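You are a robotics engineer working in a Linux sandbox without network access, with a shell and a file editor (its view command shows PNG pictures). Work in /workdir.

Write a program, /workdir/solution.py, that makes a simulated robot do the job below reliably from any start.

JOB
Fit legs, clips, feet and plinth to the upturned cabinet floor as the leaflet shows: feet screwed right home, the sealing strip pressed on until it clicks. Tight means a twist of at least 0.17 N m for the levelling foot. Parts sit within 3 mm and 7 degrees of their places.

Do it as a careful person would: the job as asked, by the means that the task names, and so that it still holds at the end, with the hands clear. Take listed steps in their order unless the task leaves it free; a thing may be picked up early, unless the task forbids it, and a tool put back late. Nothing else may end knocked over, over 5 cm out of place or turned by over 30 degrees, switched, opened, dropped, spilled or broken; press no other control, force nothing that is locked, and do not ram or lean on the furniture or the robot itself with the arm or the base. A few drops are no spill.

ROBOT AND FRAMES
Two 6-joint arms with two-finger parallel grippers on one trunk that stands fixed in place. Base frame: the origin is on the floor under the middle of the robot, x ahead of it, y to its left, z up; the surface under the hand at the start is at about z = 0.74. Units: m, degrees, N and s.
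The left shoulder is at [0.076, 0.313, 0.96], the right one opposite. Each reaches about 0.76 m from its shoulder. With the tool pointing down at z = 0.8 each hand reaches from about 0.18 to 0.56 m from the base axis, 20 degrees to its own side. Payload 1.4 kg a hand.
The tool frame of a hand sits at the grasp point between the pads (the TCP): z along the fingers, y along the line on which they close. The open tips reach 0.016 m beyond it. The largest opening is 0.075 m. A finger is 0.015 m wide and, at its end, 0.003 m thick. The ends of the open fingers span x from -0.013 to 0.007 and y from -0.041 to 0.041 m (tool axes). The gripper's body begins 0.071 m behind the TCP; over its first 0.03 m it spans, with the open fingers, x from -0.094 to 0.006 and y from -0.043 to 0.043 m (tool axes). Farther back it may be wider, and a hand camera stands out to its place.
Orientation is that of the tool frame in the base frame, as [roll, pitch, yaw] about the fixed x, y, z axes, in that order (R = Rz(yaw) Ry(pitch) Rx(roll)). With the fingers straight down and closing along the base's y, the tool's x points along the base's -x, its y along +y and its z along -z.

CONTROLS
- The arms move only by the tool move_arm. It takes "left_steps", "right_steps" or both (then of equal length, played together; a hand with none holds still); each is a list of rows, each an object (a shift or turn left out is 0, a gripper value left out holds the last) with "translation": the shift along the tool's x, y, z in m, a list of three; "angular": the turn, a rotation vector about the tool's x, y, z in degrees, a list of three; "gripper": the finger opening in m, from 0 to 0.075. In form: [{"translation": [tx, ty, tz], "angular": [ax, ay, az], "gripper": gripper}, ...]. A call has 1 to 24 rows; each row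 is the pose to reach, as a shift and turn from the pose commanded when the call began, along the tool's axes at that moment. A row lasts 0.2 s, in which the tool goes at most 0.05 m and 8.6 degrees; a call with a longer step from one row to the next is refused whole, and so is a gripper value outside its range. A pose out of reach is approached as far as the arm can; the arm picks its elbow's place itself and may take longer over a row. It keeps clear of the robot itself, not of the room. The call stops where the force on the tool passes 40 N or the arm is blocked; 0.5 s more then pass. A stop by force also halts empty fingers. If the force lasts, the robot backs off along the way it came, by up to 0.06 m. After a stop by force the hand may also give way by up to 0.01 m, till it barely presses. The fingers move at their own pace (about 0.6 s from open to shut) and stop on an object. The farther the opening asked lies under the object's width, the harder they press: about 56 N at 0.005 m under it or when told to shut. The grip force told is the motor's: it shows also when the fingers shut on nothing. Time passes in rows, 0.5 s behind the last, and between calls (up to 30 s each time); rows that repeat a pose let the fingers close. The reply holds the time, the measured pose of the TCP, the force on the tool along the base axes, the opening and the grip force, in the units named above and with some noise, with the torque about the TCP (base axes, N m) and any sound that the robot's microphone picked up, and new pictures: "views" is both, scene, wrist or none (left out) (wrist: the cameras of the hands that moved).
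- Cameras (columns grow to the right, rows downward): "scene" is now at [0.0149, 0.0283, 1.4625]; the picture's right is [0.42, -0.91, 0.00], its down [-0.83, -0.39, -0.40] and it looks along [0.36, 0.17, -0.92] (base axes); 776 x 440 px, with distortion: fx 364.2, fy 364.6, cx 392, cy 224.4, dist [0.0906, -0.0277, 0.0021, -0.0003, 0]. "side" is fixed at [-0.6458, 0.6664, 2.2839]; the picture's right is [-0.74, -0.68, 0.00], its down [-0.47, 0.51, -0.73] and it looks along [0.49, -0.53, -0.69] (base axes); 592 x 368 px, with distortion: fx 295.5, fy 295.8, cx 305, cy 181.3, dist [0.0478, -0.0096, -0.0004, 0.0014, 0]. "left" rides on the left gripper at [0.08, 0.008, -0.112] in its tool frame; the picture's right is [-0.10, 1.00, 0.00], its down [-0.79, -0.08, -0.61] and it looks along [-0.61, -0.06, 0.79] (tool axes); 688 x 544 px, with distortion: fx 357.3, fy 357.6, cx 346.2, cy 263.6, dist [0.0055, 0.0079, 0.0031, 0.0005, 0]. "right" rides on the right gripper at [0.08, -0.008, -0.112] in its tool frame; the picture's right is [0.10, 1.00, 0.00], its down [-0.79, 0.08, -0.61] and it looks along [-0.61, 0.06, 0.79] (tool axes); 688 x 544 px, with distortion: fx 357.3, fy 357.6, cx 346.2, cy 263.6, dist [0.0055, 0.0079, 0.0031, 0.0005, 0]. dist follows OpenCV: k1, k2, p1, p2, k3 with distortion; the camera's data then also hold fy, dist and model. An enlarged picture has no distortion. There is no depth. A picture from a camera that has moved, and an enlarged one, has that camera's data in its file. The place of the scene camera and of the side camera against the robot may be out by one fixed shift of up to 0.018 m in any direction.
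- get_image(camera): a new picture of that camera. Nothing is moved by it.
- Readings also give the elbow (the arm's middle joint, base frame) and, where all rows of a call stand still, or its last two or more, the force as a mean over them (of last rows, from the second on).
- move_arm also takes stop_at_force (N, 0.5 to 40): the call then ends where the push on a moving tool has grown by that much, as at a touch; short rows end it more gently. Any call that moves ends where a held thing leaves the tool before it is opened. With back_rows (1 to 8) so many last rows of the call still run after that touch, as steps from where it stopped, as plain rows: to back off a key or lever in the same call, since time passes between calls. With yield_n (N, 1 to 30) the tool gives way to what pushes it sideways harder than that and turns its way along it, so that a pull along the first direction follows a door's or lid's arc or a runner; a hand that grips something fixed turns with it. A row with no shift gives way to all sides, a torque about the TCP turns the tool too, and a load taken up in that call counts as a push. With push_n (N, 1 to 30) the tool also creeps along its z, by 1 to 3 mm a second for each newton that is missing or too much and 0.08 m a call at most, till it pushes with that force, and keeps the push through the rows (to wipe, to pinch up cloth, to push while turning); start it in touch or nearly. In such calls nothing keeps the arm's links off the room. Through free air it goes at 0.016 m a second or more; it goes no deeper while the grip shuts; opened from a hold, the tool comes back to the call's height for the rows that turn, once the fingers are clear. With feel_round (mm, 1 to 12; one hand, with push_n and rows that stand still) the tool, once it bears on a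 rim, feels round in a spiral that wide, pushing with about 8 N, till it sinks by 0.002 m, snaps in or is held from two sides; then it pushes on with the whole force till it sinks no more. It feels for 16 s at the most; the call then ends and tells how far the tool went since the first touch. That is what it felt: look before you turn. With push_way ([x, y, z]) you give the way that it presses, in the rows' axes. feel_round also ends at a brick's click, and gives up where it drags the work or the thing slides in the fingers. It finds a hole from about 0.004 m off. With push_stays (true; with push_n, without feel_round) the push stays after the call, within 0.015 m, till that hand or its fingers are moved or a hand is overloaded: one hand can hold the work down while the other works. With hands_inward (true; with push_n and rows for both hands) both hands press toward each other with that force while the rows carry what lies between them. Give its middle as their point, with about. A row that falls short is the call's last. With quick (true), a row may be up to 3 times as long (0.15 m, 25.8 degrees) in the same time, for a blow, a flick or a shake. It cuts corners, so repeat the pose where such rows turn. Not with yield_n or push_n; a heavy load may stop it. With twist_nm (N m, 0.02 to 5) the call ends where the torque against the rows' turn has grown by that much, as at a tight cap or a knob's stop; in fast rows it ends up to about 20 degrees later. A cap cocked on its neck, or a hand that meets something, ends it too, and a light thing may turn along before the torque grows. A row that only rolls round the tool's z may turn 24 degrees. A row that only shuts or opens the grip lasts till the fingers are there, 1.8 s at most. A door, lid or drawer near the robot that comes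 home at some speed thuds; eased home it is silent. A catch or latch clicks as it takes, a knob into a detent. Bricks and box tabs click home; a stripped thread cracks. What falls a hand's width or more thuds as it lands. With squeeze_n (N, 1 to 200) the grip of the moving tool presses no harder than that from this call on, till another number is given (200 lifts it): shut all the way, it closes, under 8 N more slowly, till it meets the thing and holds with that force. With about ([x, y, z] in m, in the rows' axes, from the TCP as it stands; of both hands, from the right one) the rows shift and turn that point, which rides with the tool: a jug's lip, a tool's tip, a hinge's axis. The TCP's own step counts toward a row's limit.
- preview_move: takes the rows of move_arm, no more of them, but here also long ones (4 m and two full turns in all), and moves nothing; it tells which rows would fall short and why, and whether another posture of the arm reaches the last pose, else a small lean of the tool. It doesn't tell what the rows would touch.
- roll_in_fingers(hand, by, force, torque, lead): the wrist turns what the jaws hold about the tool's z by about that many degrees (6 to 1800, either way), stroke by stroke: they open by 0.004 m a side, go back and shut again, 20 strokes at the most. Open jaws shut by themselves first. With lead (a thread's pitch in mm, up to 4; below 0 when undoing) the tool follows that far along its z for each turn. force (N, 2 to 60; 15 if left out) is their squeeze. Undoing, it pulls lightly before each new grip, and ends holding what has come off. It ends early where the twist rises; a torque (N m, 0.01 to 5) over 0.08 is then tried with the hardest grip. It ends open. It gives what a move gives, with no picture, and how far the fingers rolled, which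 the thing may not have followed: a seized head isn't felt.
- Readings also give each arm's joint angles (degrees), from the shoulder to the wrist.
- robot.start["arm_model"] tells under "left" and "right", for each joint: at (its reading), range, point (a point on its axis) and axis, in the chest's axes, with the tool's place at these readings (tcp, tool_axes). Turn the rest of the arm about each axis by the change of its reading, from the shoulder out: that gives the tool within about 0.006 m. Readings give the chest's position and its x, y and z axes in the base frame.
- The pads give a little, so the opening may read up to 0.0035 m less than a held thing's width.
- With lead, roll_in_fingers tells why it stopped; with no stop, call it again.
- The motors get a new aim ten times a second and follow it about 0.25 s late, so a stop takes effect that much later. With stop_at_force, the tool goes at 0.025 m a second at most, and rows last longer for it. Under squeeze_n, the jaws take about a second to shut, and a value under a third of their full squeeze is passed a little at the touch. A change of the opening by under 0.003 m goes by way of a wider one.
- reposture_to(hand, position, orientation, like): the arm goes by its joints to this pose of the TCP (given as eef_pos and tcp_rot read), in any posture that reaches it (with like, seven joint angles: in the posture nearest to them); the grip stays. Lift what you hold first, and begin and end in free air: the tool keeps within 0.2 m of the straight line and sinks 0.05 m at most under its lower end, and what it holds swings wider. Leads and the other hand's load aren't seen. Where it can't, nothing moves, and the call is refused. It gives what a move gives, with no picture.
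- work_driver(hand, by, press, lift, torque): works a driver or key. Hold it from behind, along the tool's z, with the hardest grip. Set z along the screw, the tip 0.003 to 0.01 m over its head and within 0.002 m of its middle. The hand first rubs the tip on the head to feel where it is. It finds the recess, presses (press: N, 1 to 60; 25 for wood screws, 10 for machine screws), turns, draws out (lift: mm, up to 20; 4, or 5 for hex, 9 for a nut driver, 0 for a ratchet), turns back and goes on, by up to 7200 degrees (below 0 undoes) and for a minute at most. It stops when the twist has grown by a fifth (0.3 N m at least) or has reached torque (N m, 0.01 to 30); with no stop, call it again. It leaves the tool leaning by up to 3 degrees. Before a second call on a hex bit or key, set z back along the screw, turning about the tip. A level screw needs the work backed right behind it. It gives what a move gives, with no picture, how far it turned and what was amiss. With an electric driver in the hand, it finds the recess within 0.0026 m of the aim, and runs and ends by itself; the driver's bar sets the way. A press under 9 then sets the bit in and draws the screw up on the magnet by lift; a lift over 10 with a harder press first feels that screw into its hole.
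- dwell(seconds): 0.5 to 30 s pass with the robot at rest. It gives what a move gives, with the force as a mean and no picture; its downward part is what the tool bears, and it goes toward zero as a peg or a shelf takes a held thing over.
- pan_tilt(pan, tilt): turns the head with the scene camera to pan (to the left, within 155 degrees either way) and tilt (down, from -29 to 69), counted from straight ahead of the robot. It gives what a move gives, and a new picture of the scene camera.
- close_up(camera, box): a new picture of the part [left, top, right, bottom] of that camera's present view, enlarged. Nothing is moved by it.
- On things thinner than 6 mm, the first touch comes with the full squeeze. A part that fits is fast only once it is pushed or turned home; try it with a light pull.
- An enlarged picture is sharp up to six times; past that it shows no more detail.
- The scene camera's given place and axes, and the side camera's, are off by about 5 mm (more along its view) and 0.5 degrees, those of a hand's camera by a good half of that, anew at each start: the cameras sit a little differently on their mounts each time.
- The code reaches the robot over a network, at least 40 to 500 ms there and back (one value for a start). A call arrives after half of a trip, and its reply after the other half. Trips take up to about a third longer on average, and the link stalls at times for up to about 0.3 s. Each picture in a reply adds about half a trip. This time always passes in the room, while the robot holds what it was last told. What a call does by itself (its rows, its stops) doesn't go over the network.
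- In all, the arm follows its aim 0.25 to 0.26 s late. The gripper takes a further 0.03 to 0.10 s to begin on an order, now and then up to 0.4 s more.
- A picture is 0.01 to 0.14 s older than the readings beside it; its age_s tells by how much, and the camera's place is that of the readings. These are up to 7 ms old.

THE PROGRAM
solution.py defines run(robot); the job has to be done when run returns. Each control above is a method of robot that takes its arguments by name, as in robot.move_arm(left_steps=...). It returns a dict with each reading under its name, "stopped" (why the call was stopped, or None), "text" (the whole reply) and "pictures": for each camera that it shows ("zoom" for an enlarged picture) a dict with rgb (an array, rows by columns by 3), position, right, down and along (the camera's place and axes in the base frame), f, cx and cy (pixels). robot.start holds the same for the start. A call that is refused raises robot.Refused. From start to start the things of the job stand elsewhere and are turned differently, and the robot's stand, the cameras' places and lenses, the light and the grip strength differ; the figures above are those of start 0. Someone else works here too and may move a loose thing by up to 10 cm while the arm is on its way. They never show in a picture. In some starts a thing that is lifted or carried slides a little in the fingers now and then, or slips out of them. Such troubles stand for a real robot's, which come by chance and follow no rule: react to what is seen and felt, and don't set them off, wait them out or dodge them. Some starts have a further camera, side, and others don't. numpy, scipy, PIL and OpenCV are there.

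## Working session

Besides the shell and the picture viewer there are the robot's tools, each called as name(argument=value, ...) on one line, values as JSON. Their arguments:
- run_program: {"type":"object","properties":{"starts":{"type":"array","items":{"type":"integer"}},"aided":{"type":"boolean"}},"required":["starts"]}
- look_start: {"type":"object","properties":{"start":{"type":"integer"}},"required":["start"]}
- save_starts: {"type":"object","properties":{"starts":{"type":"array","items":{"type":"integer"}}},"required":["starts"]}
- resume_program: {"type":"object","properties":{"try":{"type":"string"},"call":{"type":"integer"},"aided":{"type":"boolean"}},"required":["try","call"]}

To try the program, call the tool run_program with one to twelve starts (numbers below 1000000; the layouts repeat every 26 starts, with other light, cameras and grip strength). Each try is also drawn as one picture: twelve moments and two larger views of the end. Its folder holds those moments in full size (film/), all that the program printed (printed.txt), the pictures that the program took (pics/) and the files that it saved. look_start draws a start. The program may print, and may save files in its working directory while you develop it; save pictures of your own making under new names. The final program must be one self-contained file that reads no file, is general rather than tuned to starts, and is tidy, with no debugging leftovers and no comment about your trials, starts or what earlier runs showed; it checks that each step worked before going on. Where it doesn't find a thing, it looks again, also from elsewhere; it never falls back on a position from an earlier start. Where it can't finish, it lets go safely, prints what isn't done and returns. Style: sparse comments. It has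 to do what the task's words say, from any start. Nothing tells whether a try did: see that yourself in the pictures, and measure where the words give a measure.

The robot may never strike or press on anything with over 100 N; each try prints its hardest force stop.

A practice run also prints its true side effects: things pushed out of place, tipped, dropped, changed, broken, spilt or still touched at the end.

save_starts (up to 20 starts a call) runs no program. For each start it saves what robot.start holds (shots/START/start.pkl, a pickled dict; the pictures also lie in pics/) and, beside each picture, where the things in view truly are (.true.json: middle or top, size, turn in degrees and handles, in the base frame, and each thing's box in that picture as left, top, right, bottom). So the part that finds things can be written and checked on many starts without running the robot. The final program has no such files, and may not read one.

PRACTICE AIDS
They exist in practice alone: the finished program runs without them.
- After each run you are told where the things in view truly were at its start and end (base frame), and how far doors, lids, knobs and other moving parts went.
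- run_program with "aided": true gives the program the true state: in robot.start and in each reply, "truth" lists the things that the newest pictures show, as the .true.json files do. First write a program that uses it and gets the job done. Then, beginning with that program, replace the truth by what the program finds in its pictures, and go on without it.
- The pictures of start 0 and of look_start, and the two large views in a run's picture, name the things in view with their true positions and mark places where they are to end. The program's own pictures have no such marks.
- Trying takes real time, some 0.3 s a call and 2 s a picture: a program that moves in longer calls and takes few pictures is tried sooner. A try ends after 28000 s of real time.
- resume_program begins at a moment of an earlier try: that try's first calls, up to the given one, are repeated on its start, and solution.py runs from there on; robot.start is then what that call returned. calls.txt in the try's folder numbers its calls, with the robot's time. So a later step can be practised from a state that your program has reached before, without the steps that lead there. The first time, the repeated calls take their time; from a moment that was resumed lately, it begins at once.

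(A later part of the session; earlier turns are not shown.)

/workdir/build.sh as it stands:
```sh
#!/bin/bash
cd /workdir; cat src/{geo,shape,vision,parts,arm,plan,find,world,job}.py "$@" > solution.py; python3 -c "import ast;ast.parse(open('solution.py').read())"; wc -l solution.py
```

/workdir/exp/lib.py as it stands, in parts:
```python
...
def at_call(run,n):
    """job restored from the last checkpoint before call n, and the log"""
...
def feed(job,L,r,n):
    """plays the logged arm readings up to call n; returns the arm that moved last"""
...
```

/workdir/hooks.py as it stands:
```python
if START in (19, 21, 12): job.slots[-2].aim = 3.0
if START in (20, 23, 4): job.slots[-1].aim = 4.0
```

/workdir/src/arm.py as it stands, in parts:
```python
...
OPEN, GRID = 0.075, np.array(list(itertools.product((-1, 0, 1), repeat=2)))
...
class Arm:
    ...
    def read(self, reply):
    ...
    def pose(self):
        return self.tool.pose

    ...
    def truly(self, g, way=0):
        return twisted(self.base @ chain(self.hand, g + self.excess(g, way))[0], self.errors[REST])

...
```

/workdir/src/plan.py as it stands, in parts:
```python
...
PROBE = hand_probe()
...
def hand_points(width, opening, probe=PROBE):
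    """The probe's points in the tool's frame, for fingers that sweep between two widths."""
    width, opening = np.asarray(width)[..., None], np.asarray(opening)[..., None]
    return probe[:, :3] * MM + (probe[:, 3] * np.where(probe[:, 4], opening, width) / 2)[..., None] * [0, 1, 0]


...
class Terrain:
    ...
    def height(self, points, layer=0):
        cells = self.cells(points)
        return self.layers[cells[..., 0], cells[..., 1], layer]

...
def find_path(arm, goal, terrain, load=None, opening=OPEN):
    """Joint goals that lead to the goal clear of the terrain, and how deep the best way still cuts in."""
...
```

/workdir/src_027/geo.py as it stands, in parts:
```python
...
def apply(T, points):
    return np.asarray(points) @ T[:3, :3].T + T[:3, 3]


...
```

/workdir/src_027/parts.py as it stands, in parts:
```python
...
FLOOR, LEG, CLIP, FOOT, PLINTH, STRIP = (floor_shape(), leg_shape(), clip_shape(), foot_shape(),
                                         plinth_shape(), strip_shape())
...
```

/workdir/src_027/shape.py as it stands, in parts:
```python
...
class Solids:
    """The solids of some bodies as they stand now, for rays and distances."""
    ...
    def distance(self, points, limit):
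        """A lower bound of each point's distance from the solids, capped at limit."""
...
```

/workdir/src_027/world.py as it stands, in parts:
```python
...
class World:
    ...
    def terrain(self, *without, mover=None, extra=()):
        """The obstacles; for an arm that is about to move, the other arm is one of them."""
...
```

```bash
cd /workdir && cat src/job.py | tail -n +421; cat exp/pathchk.py
```

```text
        arm, T, _ = self.planner.nudge(part)
        self.world.park(arm.partner)
        self.world.travel(arm, shifted(T, 0.045 * UP), 0.0, views='wrist')
        self.world.examine(arm, part, studies)
        pusher, T, push = self.planner.nudge(part)
        if pusher is arm and arm.is_near(shifted(T, 0.045 * UP)):
            arm.exit = [shifted(T, 0.045 * UP)]
            arm.steer([shifted(T, rise * MM * UP) for rise in (33, 26, 19, 12)], TIP)
            arm.line(T, 0.004, rest=0)
            arm.line(shifted(T, push), 0.004)
            part.local = shifted(part.local, push - 0.011 * unit(push))
            arm.exit = [shifted(T, 0.6 * push + 0.045 * UP), shifted(T, 0.6 * push)]
            arm.withdraw()

    def deliver(self, arm, slots):
        world, planner, part = self.world, self.planner, arm.load
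        terrain, shape = world.terrain(), part.shape
        world.park(arm.partner)
        slots = [slot for slot in slots if slot.shape is shape and slot.part is None]
        if slots and shape is PLINTH and self.brackets_unseen and arm.mishaps < 2:
            return self.show(arm)
        same, options = np.array(SAME[shape]), []
        for slot in slots * (arm.mishaps < 2):
            costs = planner.fitting(arm, slot, same @ arm.grasp, arm.width + 0.002, terrain)
            options.append((costs.min(), self.insert, slot, same[costs.argmin()]))
        if min([option[0] for option in options], default=np.inf) > 16:
            finishes = planner.finishes(shape, slots, terrain)
            if slots and arm.mishaps < 2:
                cost, *meeting = planner.meeting(shape, arm, arm.grasp, arm.width, terrain, finishes)
                options.append((cost, self.hand_over, *meeting))
            # Where it cannot be stood up, it is let go low over the table with the hand pointing down.
            anyhow = [ry(180 + tilt) @ part.local[:3, :3] for tilt in range(-60, 61, 15)]
            for stands, drop in ((STANDS[shape], 0), (anyhow, 0.004), (anyhow, 0.02)):
                rests, onward = planner.rests(shape, stands, terrain, finishes)
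                rests = pose(None, drop * UP) @ rests
                costs = planner.costs(arm, rests @ arm.grasp, arm.width + 0.002, terrain) + onward
                costs += (4 + 10 * arm.mishaps) * np.linalg.norm(rests[:, :3, 3] - part.pose[:3, 3], axis=1)
                options += [(costs[i], self.set_down, rests[i]) for i in fewest(costs + bool(drop) * 900 * rests[:, 2, 3], 1)]
                if any(np.isfinite(option[0]) for option in options):
                    break
        cost, action, *how = min(options, key=lambda option: option[0], default=(np.inf, None))
        LOG('DELIVER', NAME[shape], arm.hand, [(o[1].__name__, round(float(o[0]), 1)) for o in options])  #D
        if not np.isfinite(cost):
            raise Trouble(f'no place for the {NAME[shape]}')
        action(arm, *how)

    def confirm(self, arm, doubtful=False, views=None):
        if not self.world.check_load(arm, doubtful, views):
            raise Trouble(f'the {NAME[arm.load.shape]} is not seen in the hand')

    def show(self, arm):
        """Turns the plinth's brackets to the head, since only they tell its upper edge from its lower one."""
        self.attempt = arm, self.planner.showing(arm)
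        self.world.travel(*self.attempt, views='wrist')
        self.confirm(arm, True)
        self.brackets_unseen = self.planner.facing(arm.load.pose) < 0.4
        LOG('SHOWN', self.brackets_unseen, TRUTH(arm.load))  #D

    def release(self, arm, pushing=True):
        """Lets the part go where it is, and lifts the hand."""
        part, arm.load, T = arm.load, None, arm.pose
        part.put(part.pose)
        arm.exit = [shifted(T, 0.055 * way_out(T))]
        if pushing:
            arm.trim[:] = 0
            arm.follow([T])
        arm.grip(arm.width + PLAY_ROOM + 0.003)
        arm.trim[:] = 0
        arm.withdraw(views='wrist')

    def set_down(self, arm, rest):
        part, self.attempt = arm.load, (arm, rest @ arm.grasp)
        self.world.travel(arm, shifted(rest, 0.045 * UP) @ inv(part.local), views='wrist')
        seen = self.world.check_load(arm)
        if turn_between(part.shape, part.pose, rest) > 20:
            raise Trouble(f'the {NAME[part.shape]} has turned in the hand')
        rest, arm.exit = min((rest @ same for same in SAME[part.shape]), key=lambda T: gap(T, part.pose)[1]), [arm.pose]
        if seen:
            arm.line(shifted(rest, 0.008 * UP) @ inv(part.local))
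            arm.line(shifted(rest, -0.002 * UP) @ inv(part.local), 0.003)
        else:
            with contextlib.suppress(Stopped):
                arm.line(shifted(rest, -0.01 * UP) @ inv(part.local), 0.003, stop_at_force=7)
        self.release(arm)

    def hand_over(self, giver, meeting, grasp):
        world, part, taker = self.world, giver.load, giver.partner
        world.travel(giver, meeting @ inv(part.local), views='wrist')
        self.confirm(giver, part.shape is PLINTH)
        if turn_between(part.shape, part.pose, meeting) > 25 or giver.mishaps > 1:
            return
        world.travel(taker, part.pose @ grasp.poses @ at(z=-55), OPEN, views='wrist')
        taker.exit, view, held = [taker.pose], world.look(taker), part.local
        part.expect(round_middle(part, 1.5, 4))
        share, _ = world.refit([view], part, 2 * part.spread)
        seen, part.local = part.pose, held
        T = (seen if share > 0.35 else part.pose) @ grasp.poses
        taker.line(T @ at(z=-35), grip=grasp.widths + 0.02, rest=0)
        taker.steer([T @ at(z=-30), T @ at(z=-25)], TIP)
        taker.line(T, 0.007)
        LOG('reach', tw(T, taker.pose), taker.force)  #D
        self.shut(taker, part, grasp)
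        giver.load, giver.exit, taker.exit = None, [giver.pose @ at(z=-60)], []
        giver.grip(giver.width + 0.02)
        giver.withdraw()
        world.park(giver)
        world.check_load(taker)

    def insert(self, arm, slot, same):
        """Brings the part over its slot, looks twice, lowers it and lets go."""
        world, part, shape = self.world, arm.load, slot.shape
        self.attempt = arm, slot.pose @ same @ arm.grasp

        def tool(x, y, rise, turn=0.0):
            return slot.pose @ at(slot.aim + x, y, rise) @ pose(rz(turn)) @ same @ inv(part.local)

        def origin():
            return (part.local @ inv(same))[:3, 3]

        hovers = [tool(*slot.way_in[0])]
        if shape is LEG:
            around = np.array([tool(*slot.way_in[0] + rz(turn) @ [55, 0, 0]) for turn in range(0, 360, 45)])
            hovers += list(around[self.planner.costs(arm, around, arm.width, world.terrain(), 0.02) < 12])
        world.travel(arm, max(hovers, key=lambda T: world.clearness(arm, part, T)), views='wrist')
        self.confirm(arm, shape is PLINTH)
        if gap(part.pose @ inv(same), slot.pose)[1] > 12 or arm.mishaps > 1:
            return
        arm.exit = [tool(*spot) for spot in slot.way_in]
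        if shape is PLINTH:
            arm.settle(arm.exit[0], origin(), 0.002)
        for T in arm.exit[:-1]:
            arm.line(T, 0.008, rest=0)
        arm.line(arm.exit[-1], 0.005, views='wrist')
        views = world.views_of(arm, part)
        if shape is not LEG:
            self.confirm(arm, views=views)
        if shape is STRIP:
            slot.seat = self.plinth_seat(views) @ STRIP_SEAT
        self.lower(arm, slot, tool, origin())
        self.leave(arm, slot)

    def plinth_seat(self, views):
        """Where the plinth stands within the play of its clips; the strip clicks only right on it."""
        plinth = next(slot.part for slot in self.slots if slot.shape is PLINTH)
        plinth.local = PLINTH_SEAT
        plinth.expect(level(0.4, 1.5))
        traced = fit(views, [plinth], self.world.bodies, [plinth], (6, 4, 2.5, 2))
        LOG('plinth seat', tw(PLINTH_SEAT, plinth.local), '%.2f %d' % support(traced, within=1.6), TRUTH(plinth))  #D
        return plinth.local

    def lower(self, arm, slot, tool, point):
        """Lowers the part stage by stage; where it stands on a rim, it tries again a little to the side."""
        shape, aim = slot.shape, np.zeros(3)
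        for stage, (clear, rise) in enumerate(zip(slot.stages, slot.stages[1:])):
            for x, y, turn in aim + PECKS * PECK_SIZE[shape]:
                for _ in range(2 * (stage == 0 or (aim != (x, y, turn)).any())):
                    miss = arm.steer([tool(x, y, clear + steps * slot.step, turn) for steps in (3, 2, 1, 0)], point)
                    LOG('  entry', miss * 1e3, 'F', arm.force, 'trim', np.degrees(arm.trim))  #D
                    free = arm.force[2]
                    if np.linalg.norm(miss[:2]) < 1.3 * MM:
                        break
                arm.line(tool(x, y, rise, turn), 0.003)
                place = apply(inv(slot.pose) @ arm.pose, point) / MM
                LOG('  stage', rise, np.array([x, y, turn]), place, 'F', arm.force, 'M', arm.moment, HEARD(arm))  #D
                if rise < 0:
                    sunk = place[2] < (3 if shape is FOOT else 5) or shape is STRIP and self.clicked
                else:
                    sunk = place[2] < rise + 5 and (arm.force[2] < free + 9 or shape is PLINTH)
                if sunk:
                    aim = np.array([x, y, turn])
                    break
            else:
                raise Trouble(f'the {NAME[shape]} does not go in')
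        if shape is STRIP and not self.clicked:
            arm.press(tool(x, y, 0, turn), -14 * UP)
            LOG('  push', apply(inv(slot.pose) @ arm.pose, point) / MM, 'F', arm.force, HEARD(arm))  #D

    def leave(self, arm, slot):
        """Lets a part go in its slot. The plinth, with or without its strip, is first brought to the middle of its play."""
        part = arm.load
        if self.is_fast(part):
            slot.seat = PLINTH_SEAT @ STRIP_SEAT
        same = min(SAME[slot.shape], key=lambda same: gap(slot.pose @ same, part.pose)[1])
        hanging = slot.shape is PLINTH or self.is_fast(part) and abs(slot.offset(part)[0]) > 1.4
        LOG('  leave', slot.offset(part), hanging) if slot.shape is STRIP else 0  #D
        if hanging:
            # Pushed onto the floor it would slide aside, so it is let go just above it.
            held = part.local @ inv(same)
            miss = arm.steer([slot.pose @ at(slot.aim, 0, rise) @ inv(held) for rise in (6.5, 5, 3.5, 2)], held[:3, 3])
            LOG('  last', miss * 1e3, 'F', arm.force, 'M', arm.moment)  #D
            if np.linalg.norm(miss) > 5 * MM:
                raise Trouble('the plinth went down beside its place')
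        self.release(arm, not hanging)
        self.inspect(arm, slot, part, same)

    def inspect(self, arm, slot, part, same):
        """Looks whether a part sits in its slot. One that is only off its middle stays loose, to be set in again."""
        views, shape = self.world.views_of(arm, part), slot.shape
        part.put(slot.pose @ same)
        part.expect({LEG: spreads(1, (0.5, 0.5, 1.5)), CLIP: spreads(1.5, (0.8, 0.8, 5)), FOOT: spreads(1.5, (0.8, 0.8, 5))}
                    .get(shape, spreads(1, (2, 1, 3))))
        seen = self.world.refit(views, part, spreads(2, (2, 2, 6)))[0] >= 0.45
        LOG('INSPECT', NAME[shape], slot.offset(part), TRUTH(part))  #D
        sits = seen and slot.holds(part, slot.leeway)
        if seen and not sits and shape in (PLINTH, STRIP) and slot.holds(part, 6):
            slot.aim, slot.leeway = slot.aim - slot.offset(part)[0] / 2, slot.leeway + 0.35
        elif sits or self.is_fast(part):
            slot.fill(part)
            slot.free_turn, slot.done = FREE_TURN, slot.done or self.is_fast(part)
            LOG('FITTED', NAME[shape], TRUTH(part))  #D
        else:
            raise Trouble(f'the {NAME[shape]} is not in its place')

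    def screw(self, slot):
        """Turns a foot in strokes, the last bit in small steps, until the twist shows that it is tight."""
        world, foot, wary, tight = self.world, slot.part, False, False
        arm, grasp, span = self.planner.stroke(foot)
        LOG('SCREW', arm.hand, span, 'tilt %.0f' % angle(grasp[:3, 2], -UP))  #D

        def tool(turn, press=1.2):
            return pose(rz(-turn), foot.pose[:3, 3] - (press + PITCH * turn / 360) * MM * UP) @ grasp

        self.attempt = arm, tool(0)
        world.park(arm.partner)
        world.travel(arm, tool(0, -35), 0.066, views='wrist')
        world.look(arm)
        while not tight:
            arm.exit = [tool(0, -40)]
            arm.line(tool(0, 0), 0.008, views='wrist')
            world.look(arm)
            arm.settle(tool(0, 0), within=MM)
            arm.grip(0.0)
            if not 0.043 < arm.width < 0.052:
                raise Trouble('the fingers did not shut on the foot as they should')
            start, brisk = arm.pose, 0 if wary else int(np.clip(slot.free_turn - slot.turned, 0, span))
            try:
                arm.follow([tool(turn) for turn in range(0, brisk + 1, 6)], **({'twist_nm': 0.22} if brisk else {}))
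                for turn in range(brisk + 3, span + 1, 3):
                    arm.follow([tool(turn)])
                    if tight := arm.moment[2] > TIGHT:
                        break
                wary = False
            except Stopped:
                wary = True
            turn = (20 - heading((arm.pose @ inv(start))[:3, 0])) % 360 - 20
            slot.turned += turn
            LOG('  stroke %.0f total %.0f' % (turn, slot.turned), 'w %.1f' % (arm.width * 1e3), 'F', arm.force, 'M', arm.moment, arm.reply['stopped'], HEARD(arm))  #D
            foot.local = slot.seat @ at(z=max(THREAD - PITCH * slot.turned / 360, 0))
            arm.exit = [shifted(arm.pose, 0.04 * UP)]
            arm.grip(0.066)
            if arm.adrift:
                arm.anchor()
            if slot.turned > 2 * FREE_TURN and not tight:
                slot.turned = slot.free_turn = 0
                raise Trouble('the foot does not go down its thread')
            world.floor.spread = world.floor.spread + level(*((2, 4) if wary or tight else (0.3, 0.7)))
            if not tight:
                arm.follow([tool(back, -PITCH * back / 360) for back in np.arange(max(turn, 0), -1, -6)], rest=0)
        arm.withdraw(views='wrist')
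        view, foot.local = world.look(arm), slot.seat
        foot.expect(spreads(1, (0.5, 0.5, 4)))
        share, _ = world.refit([view], foot, spreads(1, (1, 1, 4)))
        if share < 0.45 or foot.local[2, 3] - slot.seat[2, 3] > 0.0025:
            raise Trouble('the foot is not right home')
        foot.local, slot.done = slot.seat, True
        LOG('TIGHT', TRUTH(foot))  #D

    def click(self, slot):
        """Presses the strip with shut fingers, in the middle and then toward its ends, until it clicks."""
        world, terrain = self.world, self.world.terrain()
        for x in (0, -90, 90):
            tools = np.array([slot.pose @ at(x, 0, 14) @ pose(rz(turn) @ ry(180 - tilt)) @ pose(None, -TIP)
                              for turn in range(0, 360, 15) for tilt in (0, -15, 15, -30, 30)])
            costs = {arm: self.planner.costs(arm, pose(None, 0.012 * UP) @ tools, 0.0, terrain) + 20 * (1 + tools[:, 2, 2])
                     for arm in world.arms.values()}
            arm = min(costs, key=lambda arm: costs[arm].min())
            T = tools[costs[arm].argmin()]
            self.attempt = arm, T
            world.park(arm.partner)
            world.travel(arm, shifted(T, 0.03 * UP), 0.0, views='wrist')
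            world.look(arm)
            arm.exit = [shifted(T, 0.03 * UP)]
            arm.steer([shifted(T, rise * MM * UP) for rise in (16, 11, 6)], TIP)
            arm.line(T, 0.003)
            for force in (10, 18, 26):
                if not self.clicked:
                    arm.press(T, -force * UP, TIP)
                    LOG('  press', x, force, tw(T, arm.pose), 'F', arm.force, HEARD(arm))  #D
            arm.line(T)
            arm.withdraw()
            if self.clicked:
                slot.done = True
                return
        slot.part.put(slot.part.pose)
        slot.fill(None)
        raise Trouble('the sealing strip does not click')

    def recover(self):
        """Brings the hands back into free air after a trouble."""
        self.planner.shunned += [self.attempt] * (self.attempt is not None)
        self.attempt = None
        for arm in self.world.arms.values():
            if self.is_fast(arm.load):
                arm.load.put(arm.load.pose)
                arm.load = None
            for _ in range(2):
                with contextlib.suppress(Trouble):
                    arm.grip(arm.width + (PLAY_ROOM + 0.003) * (arm.grip_force > 3) if arm.load is None else 0.0)
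                    break
            if arm.load is not None and arm.width < 0.006:
                self.world.parts.remove(arm.load)
                arm.load = None
            arm.mishaps += arm.load is not None
            arm.withdraw()

    def stand_back(self):
        """Sets down whatever a hand still holds, and takes the hands away."""
        for arm in 3 * list(self.world.arms.values()):
            try:
                if arm.load is not None or arm.exit or arm.adrift:
                    self.recover()
                if arm.load is not None:
                    self.deliver(arm, [])
                self.world.park(arm)
            except (*FAULTS, self.world.robot.Refused) as trouble:
                print('Trouble:', trouble)

    def work(self):
        troubles, unsure, shaken = 0, self.world.floor is None, False
        for _ in range(150):
            try:
                if shaken:
                    self.recover()
                    shaken = False
                if (unsure or not self.to_do) and not self.world.laden:
                    self.take_stock()
                    unsure = False
                if not self.to_do:
                    break
                CHECKPOINT(self)  #D
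                self.attempt = None
                self.advance()
            except (*FAULTS, self.world.robot.Refused) as trouble:
                print('Trouble:', trouble)
                ONTROUBLE(self)  #D
                troubles, unsure, shaken = troubles + 1, True, True
                if troubles > PATIENCE:
                    break

    def run(self):
        try:
            self.work()
        finally:
            self.stand_back()
            left = [NAME[slot.shape] for slot in self.to_do]
            print('Not done: ' + ', '.join(left) if left else 'All parts are fitted.')


def run(robot):
    Job(robot).run()
exec(open('/workdir/exp/lib.py').read())
np.set_printoptions(precision=0,suppress=True,linewidth=200)
run,n=sys.argv[1],int(sys.argv[2])
job,L,r=at_call(run,n-1); w=job.world; feed(job,L,r,n-1)
e=L[n]; h='left' if 'left_steps' in e['kw'] else 'right'; arm=w.arms[h]; S=chain(h,arm.sent)[0]; ter=w.terrain(mover=arm)
print('F',e[h+'_ft_force'],e['hardest press of base, trunk or arm so far'] if 'hardest press of base, trunk or arm so far' in e else '', L[n-1].get('hardest press of base, trunk or arm so far'))
for st in e['kw'][h+'_steps']:
    g=inverse(h,twisted(S,np.r_[np.radians(st['angular']),st['translation']]))[0]; T=arm.truly(g)
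    pts=apply(T@arm.load.local,surface(arm.load.shape)) if arm.load else apply(T,hand_points(OPEN,OPEN))
    print(np.degrees(g),T[:3,3]*1e3,'low',pts[:,2].min()*1e3//1,'over',np.array([(pts[:,2]-ter.height(pts,l)).min() for l in (0,2,4,7)])*1e3)
```

```bash
cd /workdir && cat src/world.py
```

```text
# ---------------------------------------------------------------- the table and the things on it

PARK = {'left': pose(rz(75) @ ry(180), (0.12, 0.58, 1.0)), 'right': pose(rz(-10) @ ry(135), (0.29, -0.34, 1.19))}


class World:
    """What is known of the table and the things on it, and the looking that keeps it true."""

    def __init__(self, robot):
        self.robot = robot
        self.arms = {hand: Arm(robot, hand) for hand in SIDE}
        self.arms['left'].partner, self.arms['right'].partner = self.arms['right'], self.arms['left']
        self.slab, self.table, self.walls = (Frame(np.eye(4), None, SLAB) for _ in range(3))
        self.extent = np.zeros((0, 2))
        self.spread_table(np.array([[0.1, -0.6], [1.1, 0.95]]))
        self.floor = self.head = self.whole = None
        self.anchors, self.fixtures, self.parts, self.studies, self.empty, self.poor_views = [], [], [], [], [], []

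    @property
    def bodies(self):
        return [self.table, self.slab] + self.anchors + self.fixtures + self.parts

    @property
    def laden(self):
        return next((arm for arm in self.arms.values() if arm.load is not None), None)

    def without(self, *bodies):
        return [body for body in self.bodies if body not in bodies]

    def loose(self, shape=None):
        return [part for part in self.parts if part.parent is None and shape in (None, part.shape)]

    def neighbours(self, part, within):
        spots = apply(part.pose, surface(part.shape))
        return [other for other in self.loose() if other is not part and Solids([other]).distance(spots, 1.0).min() < within]

    def missing(self, shape):
        return COUNT[shape] - sum(part.shape is shape for part in self.parts)

    def terrain(self, *without, mover=None, extra=()):
        """The obstacles; for an arm that is about to move, the other arm is one of them."""
        standing = self.without(self.table, self.slab, *without, *(arm.load for arm in self.arms.values()))
        overhead = [self.slab, self.walls]
        if mover is not None:
            other = mover.partner
            overhead += other.bodies + [other.load] * (other.load is not None)
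        return Terrain([*standing, *extra], overhead)

    def spread_table(self, corners):
        (x0, y0), (x1, y1) = corners / MM
        top = TABLE_Z / MM
        self.table.shape = block_shape(TABLE, ((x0 + 5, x1 - 5), (y0 + 5, y1 - 5), (top - 30, top)))
        self.walls.shape = block_shape(UNKNOWN, ((-200, 900), (y1 + 32, y1 + 300), (0, 1600)),
                                       ((-200, 900), (y0 - 300, y0 - 110), (0, 1600)))

    def measure_table(self, study):
        blue = (study.odds[TABLE] > study.odds[:ROBOT].max(0) + 2).astype(np.uint8)
        row, column = np.nonzero(cv2.morphologyEx(blue, cv2.MORPH_OPEN, np.ones((5, 5))))
        spots, eye = study.view.ground(2 * np.column_stack([column, row]), TABLE_Z)[:, :2], study.view.frame.pose[:3, 3]
        sharp = np.linalg.norm(spots - eye[:2], axis=1) < 1.6 * (eye[2] - TABLE_Z)
        if sharp.sum() > 500:
            spots = np.concatenate([self.extent, np.percentile(spots[sharp], (0.05, 99.95), 0)])
            self.extent = np.array([spots.min(0), spots.max(0)])
            self.spread_table(self.extent)

    def travel(self, arm, T, grip=None, extra=(), **options):
        if arm.adrift:
            arm.anchor()
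        terrain = self.terrain(mover=arm, extra=extra)
        path, depth = find_path(arm, arm.solve(T), terrain, arm.load, max(arm.width, grip or 0))
        LOG('travel', arm.hand, T[:3, 3], len(path), 'cut %.1f' % (depth * 1e3))  #D
        if depth > 0.012:
            raise Trouble(f'no clear way for the {arm.hand} arm')
        arm.trim[:] = 0
        aims = arm.aims(path)
        arm.send(aims + aims[-1:] * 2, grip, 1.0 if arm.load is None else 0.65, **options)

    def park(self, arm):
        if arm.load is None and gap(arm.pose, PARK[arm.hand])[0] > 0.06:
            self.travel(arm, PARK[arm.hand], OPEN)

    def still(self, view):
        """The view, and the arms in it, fixed as they stand now."""
        view.frame = Frame(view.frame.pose)
        view.hiders = [Frame(body.pose, None, body.shape) for arm in self.arms.values() for body in arm.bodies]
        view.hiders.append(Frame(self.slab.pose, None, SLAB_SHADE))
        return view

    def look(self, arm, again=True):
        """Takes a picture with a hand's camera, and corrects the arm and the floor's place by it."""
        if arm.picture is None:
            arm.send([arm.sent], views='wrist')
        arm.expect_camera()
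        view, camera, arm.picture = View(arm.picture, arm.camera), arm.camera, None
        view.hiders = [body for each in self.arms.values() for body in each.bodies]
        free = [camera] + self.anchors
        for anchor in self.anchors:
            anchor.expect(anchor.spread + level(0.03, 0.1))
        expected = [(frame.local, frame.spread) for frame in free]
        for width in (1, 2.5, 4):
            spread = (3 * camera.spread + spreads(0.5, 2)) * width
            search(trace([view], self.anchors, self.bodies), camera, spread, int(400 * width))
            traced = fit([view], self.anchors, self.bodies, free, (5, 3, 2), 400)
            (share, count), (floor_share, floor_count) = support(traced), support(traced, self.floor)
            LOG('look', arm.hand, 'sup %.2f %d floor %.2f %d' % (share, count, floor_share, floor_count), 'cam', tw(camera.prior, camera.local), 'floor', tw(self.floor.prior, self.floor.local)[2:5])  #D
            astray = floor_count > 50 and floor_share < 0.55
            if count >= 40 and share > 0.55 and not astray:
                arm.learn()
                break
            for frame, (local, spread) in zip(free, expected):
                frame.local, frame.spread = local, spread
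        else:
            if again and count >= 40:
                return self.look(arm, False)
            if astray and abs(apply(inv(self.floor.pose), arm.pose[:3, 3])[:2]).max() < 0.15:
                SHOT(view, traced, 'astray')  #D
                raise Trouble('the cabinet floor is not where it was')
        self.slab.local = blend(*(each.base for each in self.arms.values()), 0.5)
        view.traced = traced  #D
        return self.still(view)

    def find_floor(self, whole):
        turns = range(0, 360, 5) if self.floor is None else heading(self.floor.pose[:3, 0]) + np.arange(-45, 46, 3)
        return match_plan(plan_view(whole, TABLE_Z + 0.016), FLOOR, turns, TONES * EMPHASIS, cv2.TM_CCOEFF_NORMED)

    def find_boards(self, whole):
        tone = plan_view(whole, TABLE_Z + 0.012) / EMPHASIS
        x, y = ((self.floor.pose[:2, 3] - PLAN_CORNER) / PLAN_CELL).astype(int)
        around = tone[max(x - 40, 0):x + 60, max(y - 130, 0):y + 130].reshape(-1, 3)
        odds = likelihoods(tone - np.median(around[around[:, 1] < np.percentile(around[:, 1], 35)], 0) + TONES[TABLE])
        wood = np.subtract(*np.clip(odds[[WOOD, TABLE]] - odds.max(0) + 1.5, 0, 1)).astype(np.float32)
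        paint = np.where(np.arange(len(TONES)) == WOOD, 1, -1)
        for side in (1, -1):
            shape, half = board_shape(side), wood * ((np.arange(PLAN_SIZE[1]) - y) * side > 0)
            yield Frame(match_plan(half, shape, range(-130, -49, 3), paint, cv2.TM_CCORR), None, shape)

    def enlarged(self, whole):
        """A sharp view of the work area from the head."""
        corners = list(itertools.product((-0.25, 0.3), (-0.6, 0.62), (0, 0.06)))
        pixels = whole.project(self.floor.pose[:3, 3] + corners)[0]
        low, high = np.maximum(pixels.min(0), 0), np.minimum(pixels.max(0), whole.size - 1)
        size = whole.size * max((high - low) / 1.9 / whole.size)
        tiles = []
        for corner in itertools.product((0, 1), (0, 1)):
            first = np.clip(low + np.array(corner) * (high - low - size), 0, whole.size - size - 1)
            box = [int(edge) for edge in (*first, *(first + size))]
            tiles.append(self.robot.close_up(camera='scene', box=box)['pictures']['zoom'])
        return mosaic(whole, tiles, self.head)

    def overview(self):
        """Looks from the head, finds the floor and the boards, and returns the picture's study."""
        first = self.head is None
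        if first:
            picture = self.robot.pan_tilt(pan=15, tilt=62)['pictures']['scene']
            self.head = Frame(camera_pose(picture))
            self.head.expect(spreads(0.5, 12))
        else:
            picture = self.robot.get_image(camera='scene')['pictures']['scene']
            self.head.expect(self.head.spread + spreads(0.02, 0.2))
        whole = self.whole = View(picture, self.head)
        if first:
            self.floor = Frame(self.find_floor(whole), None, FLOOR)
            self.anchors = [self.floor, *self.find_boards(whole)]
        view = self.still(self.enlarged(whole))
        view.frame, known = self.head, [(frame, frame.local) for frame in [self.head] + self.anchors]
        for attempt in range(3):
            for anchor in self.anchors:
                anchor.expect(level(3, 8))
                search(trace([view], [anchor], self.bodies), anchor, anchor.spread)
                anchor.expect()
            traced = fit([view], self.anchors, self.bodies, [self.head] + self.anchors, (12, 6, 3, 2), 400)
            LOG('overview', ['%.2f %d' % support(traced, a) for a in self.anchors], self.floor.pose[:3, 3], heading(self.floor.pose[:3, 0]))  #D
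            if support(traced, self.floor)[0] > 0.65:
                return Study(self.still(view), self.bodies)
            self.floor.local = self.find_floor(whole)
        for frame, local in known:
            frame.local = local
        if first:
            self.floor = self.head = None
        raise Trouble('the cabinet floor was not found')

    def search_parts(self, shapes):
        for shape in shapes:
            for study in self.studies:
                study.explain(self.bodies)
            if self.missing(shape):
                self.parts += detect(shape, self.missing(shape), self.studies, self.bodies, self.terrain(), self.empty)

    def scan(self, arm, points, worth):
        """Looks at the worthiest of these points with a hand's camera, from high enough for all that may stand there."""
        cover = [Frame(np.eye(4), None, block_shape(UNKNOWN, ((0, 1100), (-600, 1000), (740, 858))))]
        for _, T in viewpoints(arm, points, worth, 0.36, self.terrain(mover=arm, extra=cover), Solids(self.bodies))[:1]:
            self.travel(arm, T, OPEN, cover if arm.pose[2, 3] > 0.88 else [], views='wrist')
            self.studies.append(Study(self.look(arm), self.bodies))
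            self.measure_table(self.studies[-1])

    def survey(self):
        """Finds where everything is: from the head, and with the hands' cameras as long as parts are missing."""
        for arm in self.arms.values():
            self.park(arm)
        first, self.studies = not self.parts, []
        self.studies = [study := self.overview()]
        if first:
            self.measure_table(study)
            self.fixtures = []
            study.explain(self.bodies)
            self.fixtures = [Frame(sheet.pose, None, LEAFLET_STAND)
                             for sheet in detect(LEAFLET, 1, [study], self.bodies, self.terrain())]
        self.parts = [part for part in self.parts if self.is_there(part, study)]
        self.search_parts([PLINTH] if first else COUNT)
        x, y = np.meshgrid(np.arange(-0.24, 0.27, 0.03), np.arange(-0.54, 0.6, 0.03))
        offsets = np.column_stack([x.ravel(), y.ravel(), np.full(x.size, 0.03)])
        points = self.floor.pose[:3, 3] + offsets
        in_front = self.terrain().height(points) < TABLE_Z + 0.13
        for attempt in range(3):
            if not first and not any(map(self.missing, COUNT)):
                break
            for arm in (self.arms['right'], self.arms['left']):
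                if first:
                    self.scan(arm, points, (abs(offsets) < 0.15).all(1) * 1.0)
                for _ in range(2):
                    worth = 0.25 ** sum(study.shows(points) for study in self.studies)
                    self.scan(arm, points, worth * in_front * (offsets[:, 1] * SIDE[arm.hand] < 0.05))
                self.park(arm)
            if first:
                self.parts, first = [], False
            self.search_parts(COUNT)
        self.studies = []
        REPORT(self)  #D

    def is_there(self, part, study):
        """False where a picture should show a part and does not."""
        study.explain(self.without(part))
        evidence, area = study.judge(part)
        share, count = support(matched([study.view], part, self.bodies, 3), within=2.5)
        LOG('there', NAME[part.shape], part.middle, '%.2f %.0f' % (evidence / (area + 1e-9), area * 1e6), '%.2f %d' % (share, count)) if evidence < 0.3 * area else 0  #D
        return area < 0.015 * part.shape.radius or evidence > 0 or count > 12 and share > (0.7 if part.parent is None else 0.5)

    def close_up(self, part):
        """A sharp view of a part and the floor from the head, set by the floor."""
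        corners = [apply(body.pose, body.shape.corners) for body in (part, self.floor)]
        pixels, size = self.whole.project(np.concatenate(corners))[0], self.whole.size
        box = np.clip([pixels.min(0) - 6, pixels.max(0) + 6], 0, size - 1).astype(int).ravel().tolist()
        view = self.still(View(self.robot.close_up(camera='scene', box=box)['pictures']['zoom'], self.head))
        view.frame.expect(spreads(0.15, 2))
        traced = fit([view], [self.floor], self.bodies, [view.frame], (8, 4, 2), 400)
        share, slack = support(traced)[0], 60 * (part.middle[2] - 0.9)
        if share <= 0.6:
            view.frame.local = view.frame.prior
        if slack > 0:
            search(trace([view], [part], self.bodies), view.frame, spreads(0.01, slack))
        LOG('close up', '%.2f %d' % support(traced), tw(view.frame.prior, view.frame.local))  #D
        view.traced = traced  #D
        return [view] if share > 0.6 or slack > 0 else []

    def views_of(self, arm, part):
        return [self.look(arm)] + (self.close_up(part) if part.shape.radius > 0.1 else [])

    def refit(self, views, part, spread):
        """Fits a part to fresh views, from where it is and from within a spread of that. Returns how well that went."""
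        start, fits = part.local, []
        for wide in (False, True):
            part.local = start
            search(trace(views * wide, [part], self.bodies), part, spread)
            traced = fit(views, [part], self.bodies, [part], (6, 4, 2.5, 2))
            fits.append((edge_score(traced) - 2 * wide, part.local, part.spread))
        score, part.local, part.spread = max(fits, key=lambda result: result[0])
        if len(views) > 1 and score > -25:
            slide(views, part, self.bodies)
        traced = matched(views, part, self.bodies, 2)
        share, count = support(traced, within=1.6)
        if count < 12:
            share = 0.6 + edge_score(traced) / (sum(len(edges.trust) for edges in traced) + 1)
        LOG('refit', NAME[part.shape], '%.2f %d score %.0f' % (share, count, edge_score(traced)), tw(part.prior, part.local), 'sd', np.sqrt(np.diag(part.spread)) * [57, 57, 57, 1e3, 1e3, 1e3])  #D
        for view in views: SHOT(view, traced, 'refit')  #D
        return share, edge_score(traced)

    def clearness(self, arm, part, T):
        """How many clear edge points of a part the hand's camera would see with the tool at T."""
        arm.camera.local, arm.lens.hiders = T @ inv(arm.tool.local), [arm.tool, *arm.fingers, Frame(self.slab.pose, None, SLAB_SHADE)]
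        count = support(trace([arm.lens], [part], self.bodies))[1]
        arm.place_hand()
        return count

    def check_load(self, arm, doubtful=False, views=None):
        """Measures how the part lies in the hand. False where the pictures do not show it there."""
        part = arm.load
        views, results, grasp, held, before = views or self.views_of(arm, part), [], arm.grasp, part.local, part.pose

        def attempt(T, width):
            arm.hold(part, inv(T) @ arm.pose if results else grasp)
            part.local = inv(arm.pose) @ T
            share, score = self.refit(views, part, part.spread * width)
            moved = np.linalg.norm(part.middle - apply(before, part.shape.middle))
            unlike = moved > 0.008 or turn_between(part.shape, part.pose, before) > 25
            results.append((score - 2 * bool(results) - unlike * (2 + 0.05 * abs(score)), share, part.local))
            _, share, part.local = max(results, key=lambda result: result[0])
            return share

        if (share := attempt(before, 2)) < 0.75:
            for drop, width in ((0, 12), (0.012, 4), (0.024, 4), (0.036, 4)):
                attempt(shifted(before, -drop * way_out(arm.pose)), width)
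        for _ in range(2 * (share < 0.75 or doubtful)):
            best = part.local
            for other in lookalikes(part):
                share = attempt(other.pose, 4)
            if part.local is best:
                break
        local = part.local if share >= 0.45 else held
        distance, turn = gap(grasp, inv(local))
        if np.linalg.norm(apply(local, part.shape.middle) - apply(inv(grasp), part.shape.middle)) > 0.016:
            arm.mishaps += 2
        arm.hold(part, grasp if distance < 0.006 and turn < 10 else inv(local))
        part.local = local
        return share >= 0.45

    def examine(self, arm, part, studies):
        """Finds a loose part again in a new close picture, together with the earlier ones if it has not moved."""
        shape, bodies, terrain = part.shape, self.without(part), self.terrain(part)
        study = Study(self.look(arm), bodies)
        if study.judge(part)[1] < 0.008 * shape.radius:
            LOG('examine: hidden')  #D
            return 0.0
        guesses = [Frame(part.pose, None, shape)]
        if shape.radius < 0.1 or not studies:
            guesses += study.guesses(shape, study.view.project(part.middle)[0], terrain)
        studies.append(study)
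        found, quality = best_guess(guesses, study, studies, bodies, terrain)
        evidence, area = study.judge(found)
        LOG('examine', NAME[shape], 'q %.2f ev %.2f' % (quality, evidence / (area + 1e-9)), 'moved', (found.middle - part.middle) * 1e3, '%.0f deg' % turn_between(shape, found.pose, part.pose), TRUTH(found))  #D
        traced = matched([study.view], found, bodies + [found], 2)
        share, count = support(traced, within=1.8)
        SHOT(study.view, traced, 'examine')  #D
        if (quality < 0.9 or evidence < 0.1 * area) and (share < 0.8 or count < 50):
            del studies[:-1]
            found = next(iter(detect(shape, 1, studies, bodies, terrain)), None)
            if found is None:
                self.parts.remove(part)
                self.poor_views = self.poor_views[-3:] + [study.view.frame.pose[:3, 3]]
                raise Trouble(f'the {NAME[shape]} is not where it was')
        part.local = min((found.local @ same for same in SAME[shape]), key=lambda T: gap(T, part.local)[1])
        return quality

    def visit(self, arm, part):
        """Looks at a loose part from one side or several, until its pose is sure. Returns the pictures' studies."""
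        studies, solids = [], Solids(self.without(part, self.slab) + [Frame(self.slab.pose, None, SLAB_SHADE)])
        self.park(arm.partner)
        for attempt in range(3):
            points = apply(part.pose, surface(part.shape))
            options = viewpoints(arm, points, np.ones(len(points)), 0.15 + part.shape.radius, self.terrain(mover=arm), solids,
                                 self.poor_views)
            if options:
                _, T = max(options[:20], key=lambda option: option[0] * self.clearness(arm, part, option[1]))
                self.travel(arm, T, OPEN, views='wrist')
                quality = self.examine(arm, part, studies)
                if quality > 1.5 and (len(studies) > 1 or part.pose[2, 2] > 0.995):
                    break
        return studies
```

```bash
cd /workdir && cat exp/lib.py; cat exp/harness.py; ls exp; ./build.sh exp/dev.py exp/harness.py
```

```text
import os,sys
os.environ['OMP_NUM_THREADS']=os.environ['OPENBLAS_NUM_THREADS']='1'
for f in ['src/geo.py','src/shape.py','src/vision.py','src/parts.py','src/arm.py','src/plan.py','src/find.py','src/world.py','src/job.py','exp/dev.py','exp/harness.py']:
    f=f.replace('src/',os.environ.get('SRC','src')+'/')
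    if os.path.exists('/workdir/'+f): exec(compile(open('/workdir/'+f).read(),'/workdir/'+f,'exec'))
import pickle,time,glob,json
def load(run,pics=True):
    f=open(f'/workdir/runs/{run}/log.pkl','rb'); L=[]
    while True:
        try: e=pickle.load(f)
        except (EOFError,pickle.UnpicklingError): break
        L+=e if isinstance(e,list) else [e]
    if pics:
        for e in L: unpack(e)
    return L
def unpack(e):
    for p in e['pictures'].values():
        if 'jpg' in p and 'rgb' not in p: p['rgb']=cv2.imdecode(p['jpg'],1)[...,::-1].copy()
    return e
def tile(ims,cols,name='a',w=None):
    if w: ims=[cv2.resize(i,(w,int(i.shape[0]*w/i.shape[1])),interpolation=cv2.INTER_AREA) for i in ims]
    h=max(i.shape[0] for i in ims); w=max(i.shape[1] for i in ims)
    S=np.zeros((h*((len(ims)+cols-1)//cols),w*cols,3),np.uint8)
    for k,i in enumerate(ims): S[(k//cols)*h:(k//cols)*h+i.shape[0],(k%cols)*w:(k%cols)*w+i.shape[1]]=i
    cv2.imwrite('/workdir/out/'+name+'.png',S[...,::-1])
def at_call(run,n):
    """job restored from the last checkpoint before call n, and the log"""
    L=load(run,False); cps=[p for p in sorted(glob.glob(f'/workdir/runs/{run}/cp*.pkl')) if int(p[-8:-4])<=n]
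    class R: pass
    r=R(); r.n=int(cps[-1][-8:-4]); r.last=L[r.n]; r.truth=[]; r.floor=None; r.Refused=KeyError
    job=restore(r,cps[-1]); DEV.robot=r; DEV.shots=False; DEV.world=job.world
    for h,a in job.world.arms.items():
        if not hasattr(a,'lens'): a.lens=View(unpack(L[0])['pictures'][h],a.camera)
    return job,L,r
def feed(job,L,r,n):
    """plays the logged arm readings up to call n; returns the arm that moved last"""
    arm=None
    while r.n<n:
        r.n+=1; e=L[r.n]
        if 't' in e: r.last=e
        if e.get('truth') and e['pictures']: r.truth=e['truth']; r.floor=next((t for t in e['truth'] if t['name']=='cabinet floor'),r.floor)
        for h,a in job.world.arms.items():
            if h+'_steps' in e['kw']:
                st=e['kw'][h+'_steps'][-1]; a.sent=inverse(h,twisted(chain(h,a.sent)[0],np.r_[np.radians(st['angular']),st['translation']]))[0]; a.goal=a.sent
                a.read(unpack(e) if r.n==n else {**e,'pictures':{}}); arm=a
                if e['stopped']: a.sent=a.goal=a.g
            if e['call']=='reposture_to' and e['kw']['hand']==h: a.sent=a.goal=inverse(h,pose(Rotation.from_euler('xyz',e['kw']['orientation'],degrees=True).as_matrix(),e['kw']['position']))[0]
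    return arm

import os
# ======== dev hooks
class DEV: robot = None; n = 0; shots = True; t0 = time.process_time(); truth = []
TRUE_NAMES = {LEG: 'cabinet leg', CLIP: 'plinth clip', FOOT: 'levelling foot', PLINTH: 'plinth', STRIP: 'sealing strip', FLOOR: 'cabinet floor'}
def LOG(*a):
    r = DEV.robot
    print('[%d %.0f]' % (r.n, r.last.get('t', 0)) if r is not None else '', *a, flush=True)
def SHOT(view, traced, tag):
    if DEV.robot is None or not DEV.shots: return
    DEV.n += 1; cv2.imwrite('d%03d_c%d_%s.jpg' % (DEV.n, DEV.robot.n, tag), draw(view, list(traced or []) + list(getattr(view, 'traced', [])))[..., ::-1], [cv2.IMWRITE_JPEG_QUALITY, 85])
def HEARD(arm): return [l for l in arm.reply['text'].split('\n') if not l.startswith(('t:', 'left', 'right', 'chest', 'head', 'truth'))and len(l) < 200] or ''
def TRUTH(part):
    r = DEV.robot
    if r is None: return ''
    T = [t for t in r.truth if t['name'] == TRUE_NAMES[part.shape]]
    if not T: return 'truth: none'
    t = min(T, key=lambda t: np.linalg.norm(np.array(t['centre']) - part.middle))
    f = r.floor; w = DEV.world.floor
    d = np.array(t['centre']) - part.middle if f is None else apply(w.pose @ inv(truth_pose(f, FLOOR)), t['centre']) - part.middle
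    return 'truth: d %s tilt %.0f/%.0f' % ((d * 1e3).round(0), t['tilt'], angle(part.pose[:3, 2], UP))
def REPORT(world):
    LOG('REPORT cpu %.0f' % (time.process_time() - DEV.t0), 'extent', world.extent.ravel(), 'missing', {NAME[s]: world.missing(s) for s in COUNT if world.missing(s)})
    for p in world.loose(): LOG('   ', NAME[p.shape], p.middle, TRUTH(p))
def DEBUG(shape,body,res,studies,traced,terrain):
    if os.environ.get('DBG'): print('   guess',(body.middle*1e3).round(),'z',body.pose[:3,2].round(2),'score %.0f q %.2f'%(res[0]*1e6,res[1]),'ev %.0f area %.0f'%tuple(np.sum([s.judge(body) for s in studies],0)*1e6),'edge %.0f'%edge_score(traced),'unrest %.1f'%(unrest(body,terrain)*1e3))
def KNOWN(robot): return dict(robot=robot, LEG=LEG, CLIP=CLIP, FOOT=FOOT, PLINTH=PLINTH, STRIP=STRIP, FLOOR=FLOOR, HAND=HAND, SLAB=SLAB, LEAFLET_STAND=LEAFLET_STAND)
CLASSES = ('Frame', 'Arm', 'Shape', 'World', 'Slot', 'Job', 'Planner', 'View', 'Grasps')
def CHECKPOINT(job):
    r = DEV.robot
    if r is None or not DEV.shots: return
    known = {id(v): k for k, v in KNOWN(r).items()}
    for a in job.world.arms.values(): a.reply = {**a.reply, 'pictures': {}}
    for w in [job.world.whole] + [a.lens for a in job.world.arms.values()]: w.rgb = w.smooth = w.tones = None
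    with open('cp%04d.pkl' % r.n, 'wb') as f:
        P = pickle.Pickler(f)
        P.persistent_id = lambda o: known.get(id(o)) or (('class', o.__name__) if isinstance(o, type) and o.__name__ in CLASSES else None)
        P.dump(job)
def restore(robot, path):
    U = pickle.Unpickler(open(path, 'rb')); K = {**KNOWN(robot), 'grasps': None}
    U.persistent_load = lambda k: globals()[k[1]] if isinstance(k, tuple) else K[k]
    job = U.load(); A = job.world.arms
    for a in A.values():
        for f, side in zip(a.fingers, (-1, 1)): f.shape = finger_shape(side)
        for f, b in zip(a.links, LINKS): f.shape = block_shape(ROBOT, *b)
    if not hasattr(job, 'brackets_unseen'):
        job.brackets_unseen = False
        for a in A.values(): a.snapped = False
        for s in job.slots:
            if s.shape is STRIP: s.seat = PLINTH_SEAT @ STRIP_SEAT
            n = Slot(job.world, s.shape, s.seat); s.stages, s.step, s.way_in, s.aim, s.leeway = n.stages, n.step, n.way_in, n.aim, n.leeway
    job.world.poor_views = getattr(job.world, 'poor_views', [])
    return job
def ONTROUBLE(job):
    e = sys.exc_info()[1]; tb = traceback.extract_tb(e.__traceback__)
    LOG('TROUBLE', e, '<-', ' '.join('%s:%d' % (f.name, f.lineno) for f in tb[1:]))
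PATIENCE = 7
def run(robot):
    import contextlib, resource, json
    robot = DEV.robot = Logged(robot)
    with open('out.txt', 'w') as f, contextlib.redirect_stdout(f):
        try:
            if robot.start['t'] > 1:
                path = open('/workdir/resume.txt').read().strip(); job = restore(robot, path); robot.n = int(path[-8:-4])
            else: job = Job(robot)
            if os.path.exists('/workdir/hooks.py'): START = int(os.getcwd().split('start')[-1]); exec(open('/workdir/hooks.py').read())
            DEV.world = job.world; job.run()
        except Exception: traceback.print_exc(file=f)
        LOG('END cpu %.0f mem %d' % (time.process_time() - DEV.t0, resource.getrusage(0).ru_maxrss // 1024))
    L = open('out.txt').read().split('\n')
    print('\n'.join([l.split('<-')[0][:90] for l in L if 'TROUBLE' in l][:6] + L[-3:]))
class Enough(Exception): pass
def ONLY(shapes):
    def advance(s):
        for sl in s.slots: sl.done = sl.shape not in shapes
        _advance(s)
    def insert(s, arm, slot, same):
        s.world.travel(arm, slot.pose @ at(*slot.way_in[0]) @ at(z=20) @ same @ inv(arm.load.local), views='wrist'); s.world.check_load(arm, True)
        LOG('READY', TRUTH(arm.load)); raise Enough()
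    _advance = Job.advance; Job.advance = advance; Job.insert = insert
if os.path.exists('/workdir/only.txt') and os.getcwd().startswith('/workdir/runs'): ONLY([PLINTH])
all.sh
base0.py
bench_long.py
bench_seat.py
cal1.py
cal2.py
cl.py
dev.py
drift.py
dry.py
e.py
e1.py
e10.py
e2.py
e3.py
e4.py
e5.py
e6.py
e7.py
e8.py
e9.py
ed.py
ek1.py
fd0.py
fd1.py
fd2.py
fd3.py
feas.py
fing.py
harness.py
hook1.py
hook2.py
kin0.py
lag.py
lags.py
lib.py
off.py
one.py
pathchk.py
replay.py
sh1.py
shapes0.py
sl.py
st.py
st2.py
survonly.py
sv.py
t1.py
t10.py
t11.py
t2.py
t3.py
t4.py
t5.py
t6.py
t7.py
t8.py
t9.py
tn1.py
tn2.py
tw.py
util0.py
v1.py
v2.py
why.py
2908 solution.py
```

```bash
cd /workdir && cat > exp/fp.py <<'E'
exec(open('/workdir/exp/lib.py').read())
np.set_printoptions(precision=1,suppress=True,linewidth=200)
job,L,r=at_call('027_start23',507); w=job.world; feed(job,L,r,507)
for n in range(504,511): print(n,L[n]['call'],[ (k,len(v)) for k,v in L[n]['kw'].items() if 'steps' in k], L[n]['stopped'], L[n].get('left_ft_force'), L[n].get('right_ft_force'))
for h,a in w.arms.items(): print(h,np.degrees(a.goal), a.pose[:3,3], a.width)
h='left' if 'left_steps' in L[508]['kw'] else 'right'
arm=w.arms[h]; ter=w.terrain(mover=arm)
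t=time.process_time()
path,depth=find_path(arm,np.radians([48,50,66,48,11,6]),ter)
print('cpu',time.process_time()-t,depth,np.degrees(path))
path=[arm.goal]+list(path)
pl=[p for p in w.parts if p.shape is PLINTH][0]; S=Solids([pl])
for a,b in zip(path,path[1:]):
    for s in np.linspace(0,1,25):
        g=a+(b-a)*s; T=arm.truly(g); pts=apply(T,hand_points(OPEN,OPEN)); d=S.distance(pts,0.2)
        if d.min()<0.04: print(np.degrees(g),T[:3,3]*1e3,'d %.1f'%(d.min()*1e3),PROBE[d.argmin()][:5], 'over',np.array([(pts[:,2]-ter.height(pts,l)).min() for l in (0,1,2,4,7)])*1e3, np.array([(pts[::2,2]-ter.height(pts[::2],l)).min() for l in (0,1,2,4,7)])*1e3)
E
python3 exp/fp.py
```

```text
504 move_arm [('left_steps', 2)] None [1.7, -0.7, 0.6] [-0.4, -0.1, 0.1]
505 move_arm [('left_steps', 2)] None [0.8, -1.3, -0.2] [0.7, 1.0, -0.1]
506 move_arm [('left_steps', 2)] None [-1.1, 0.4, -0.2] [0.1, 1.0, -0.4]
507 move_arm [('left_steps', 7)] None [-0.8, 0.9, -0.5] [0.0, 0.1, 0.1]
508 move_arm [('left_steps', 21)] None [-1.5, -3.0, 5.3] [-0.2, -0.1, 0.1]
509 move_arm [('left_steps', 3)] None [-1.2, -6.6, 17.6] [-0.4, 0.7, 0.1]
510 move_arm [('left_steps', 2)] None [-0.5, -5.7, 18.1] [-0.2, 0.2, 0.1]
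left [-54.4  18.8  97.9  61.2   0.5  55.8] [0.3 0.  0.9] 0.0658
right [ -6.8 -19.9  78.   79.3   2.4  -0. ] [ 0.3 -0.3  1.2] 0.075
cpu 0.23864012199999995 0.0 [[-3.2  9.2 81.9 54.6  5.8 30.9]
 [48.  50.  66.  48.  11.   6. ]]
[33.1 38.1 70.6 49.9  9.5 13.3] [472.8 541.3 905.7] d 36.0 [ 6.   2.9 14.7  1.   1. ] over [92.3 73.8 62.3 35.5 35.4] [92.3 73.8 62.3 35.8 35.7]
[35.2 39.8 70.  49.6  9.7 12.2] [466.1 556.3 895.6] d 25.4 [ 6.   2.9 14.7  1.   1. ] over [103.3 103.3 103.3  82.1  24.8] [103.3 103.3 103.3  82.1  25.1]
[37.3 41.5 69.3 49.4  9.9 11.2] [458.7 571.  885.4] d 23.7 [ 6.   0.  14.7 -1.   0. ] over [95.8 62.8 62.8 27.5 23.3] [95.8 62.8 62.8 27.5 23.3]
[39.5 43.2 68.7 49.1 10.1 10.2] [450.6 585.4 875. ] d 14.0 [ 6.   0.  14.7 -1.   0. ] over [15.  13.6 13.6 13.6 13.5] [15.  13.6 13.6 13.6 13.5]
[41.6 44.9 68.  48.8 10.3  9.1] [441.8 599.3 864.6] d 4.2 [ 6.   0.  14.7 -1.   0. ] over [3.8 3.8 3.8 3.7 3.6] [3.8 3.8 3.8 3.7 3.6]
[43.7 46.6 67.3 48.5 10.6  8.1] [432.3 612.8 854. ] d 3.8 [ 6.5 -3.9  7.  -1.   1. ] over [22.1 10.9  1.5 -6.2 -6.3] [45.5 32.8 21.  -6.2 -6.3]
[45.9 48.3 66.7 48.3 10.8  7. ] [422.1 625.8 843.4] d 12.7 [  8.   -6.6 -15.   -1.    1. ] over [ 44.9  38.1  38.1  12.2 -16.3] [ 50.1  50.1  50.1  47.4 -16.3]
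[48. 50. 66. 48. 11.  6.] [411.3 638.3 832.6] d 18.8 [  9.3 -10.4 -28.   -1.    1. ] over [ 41.   41.   41.   40.9 -18.6] [ 41.   41.   41.   40.9 -10.1]
```

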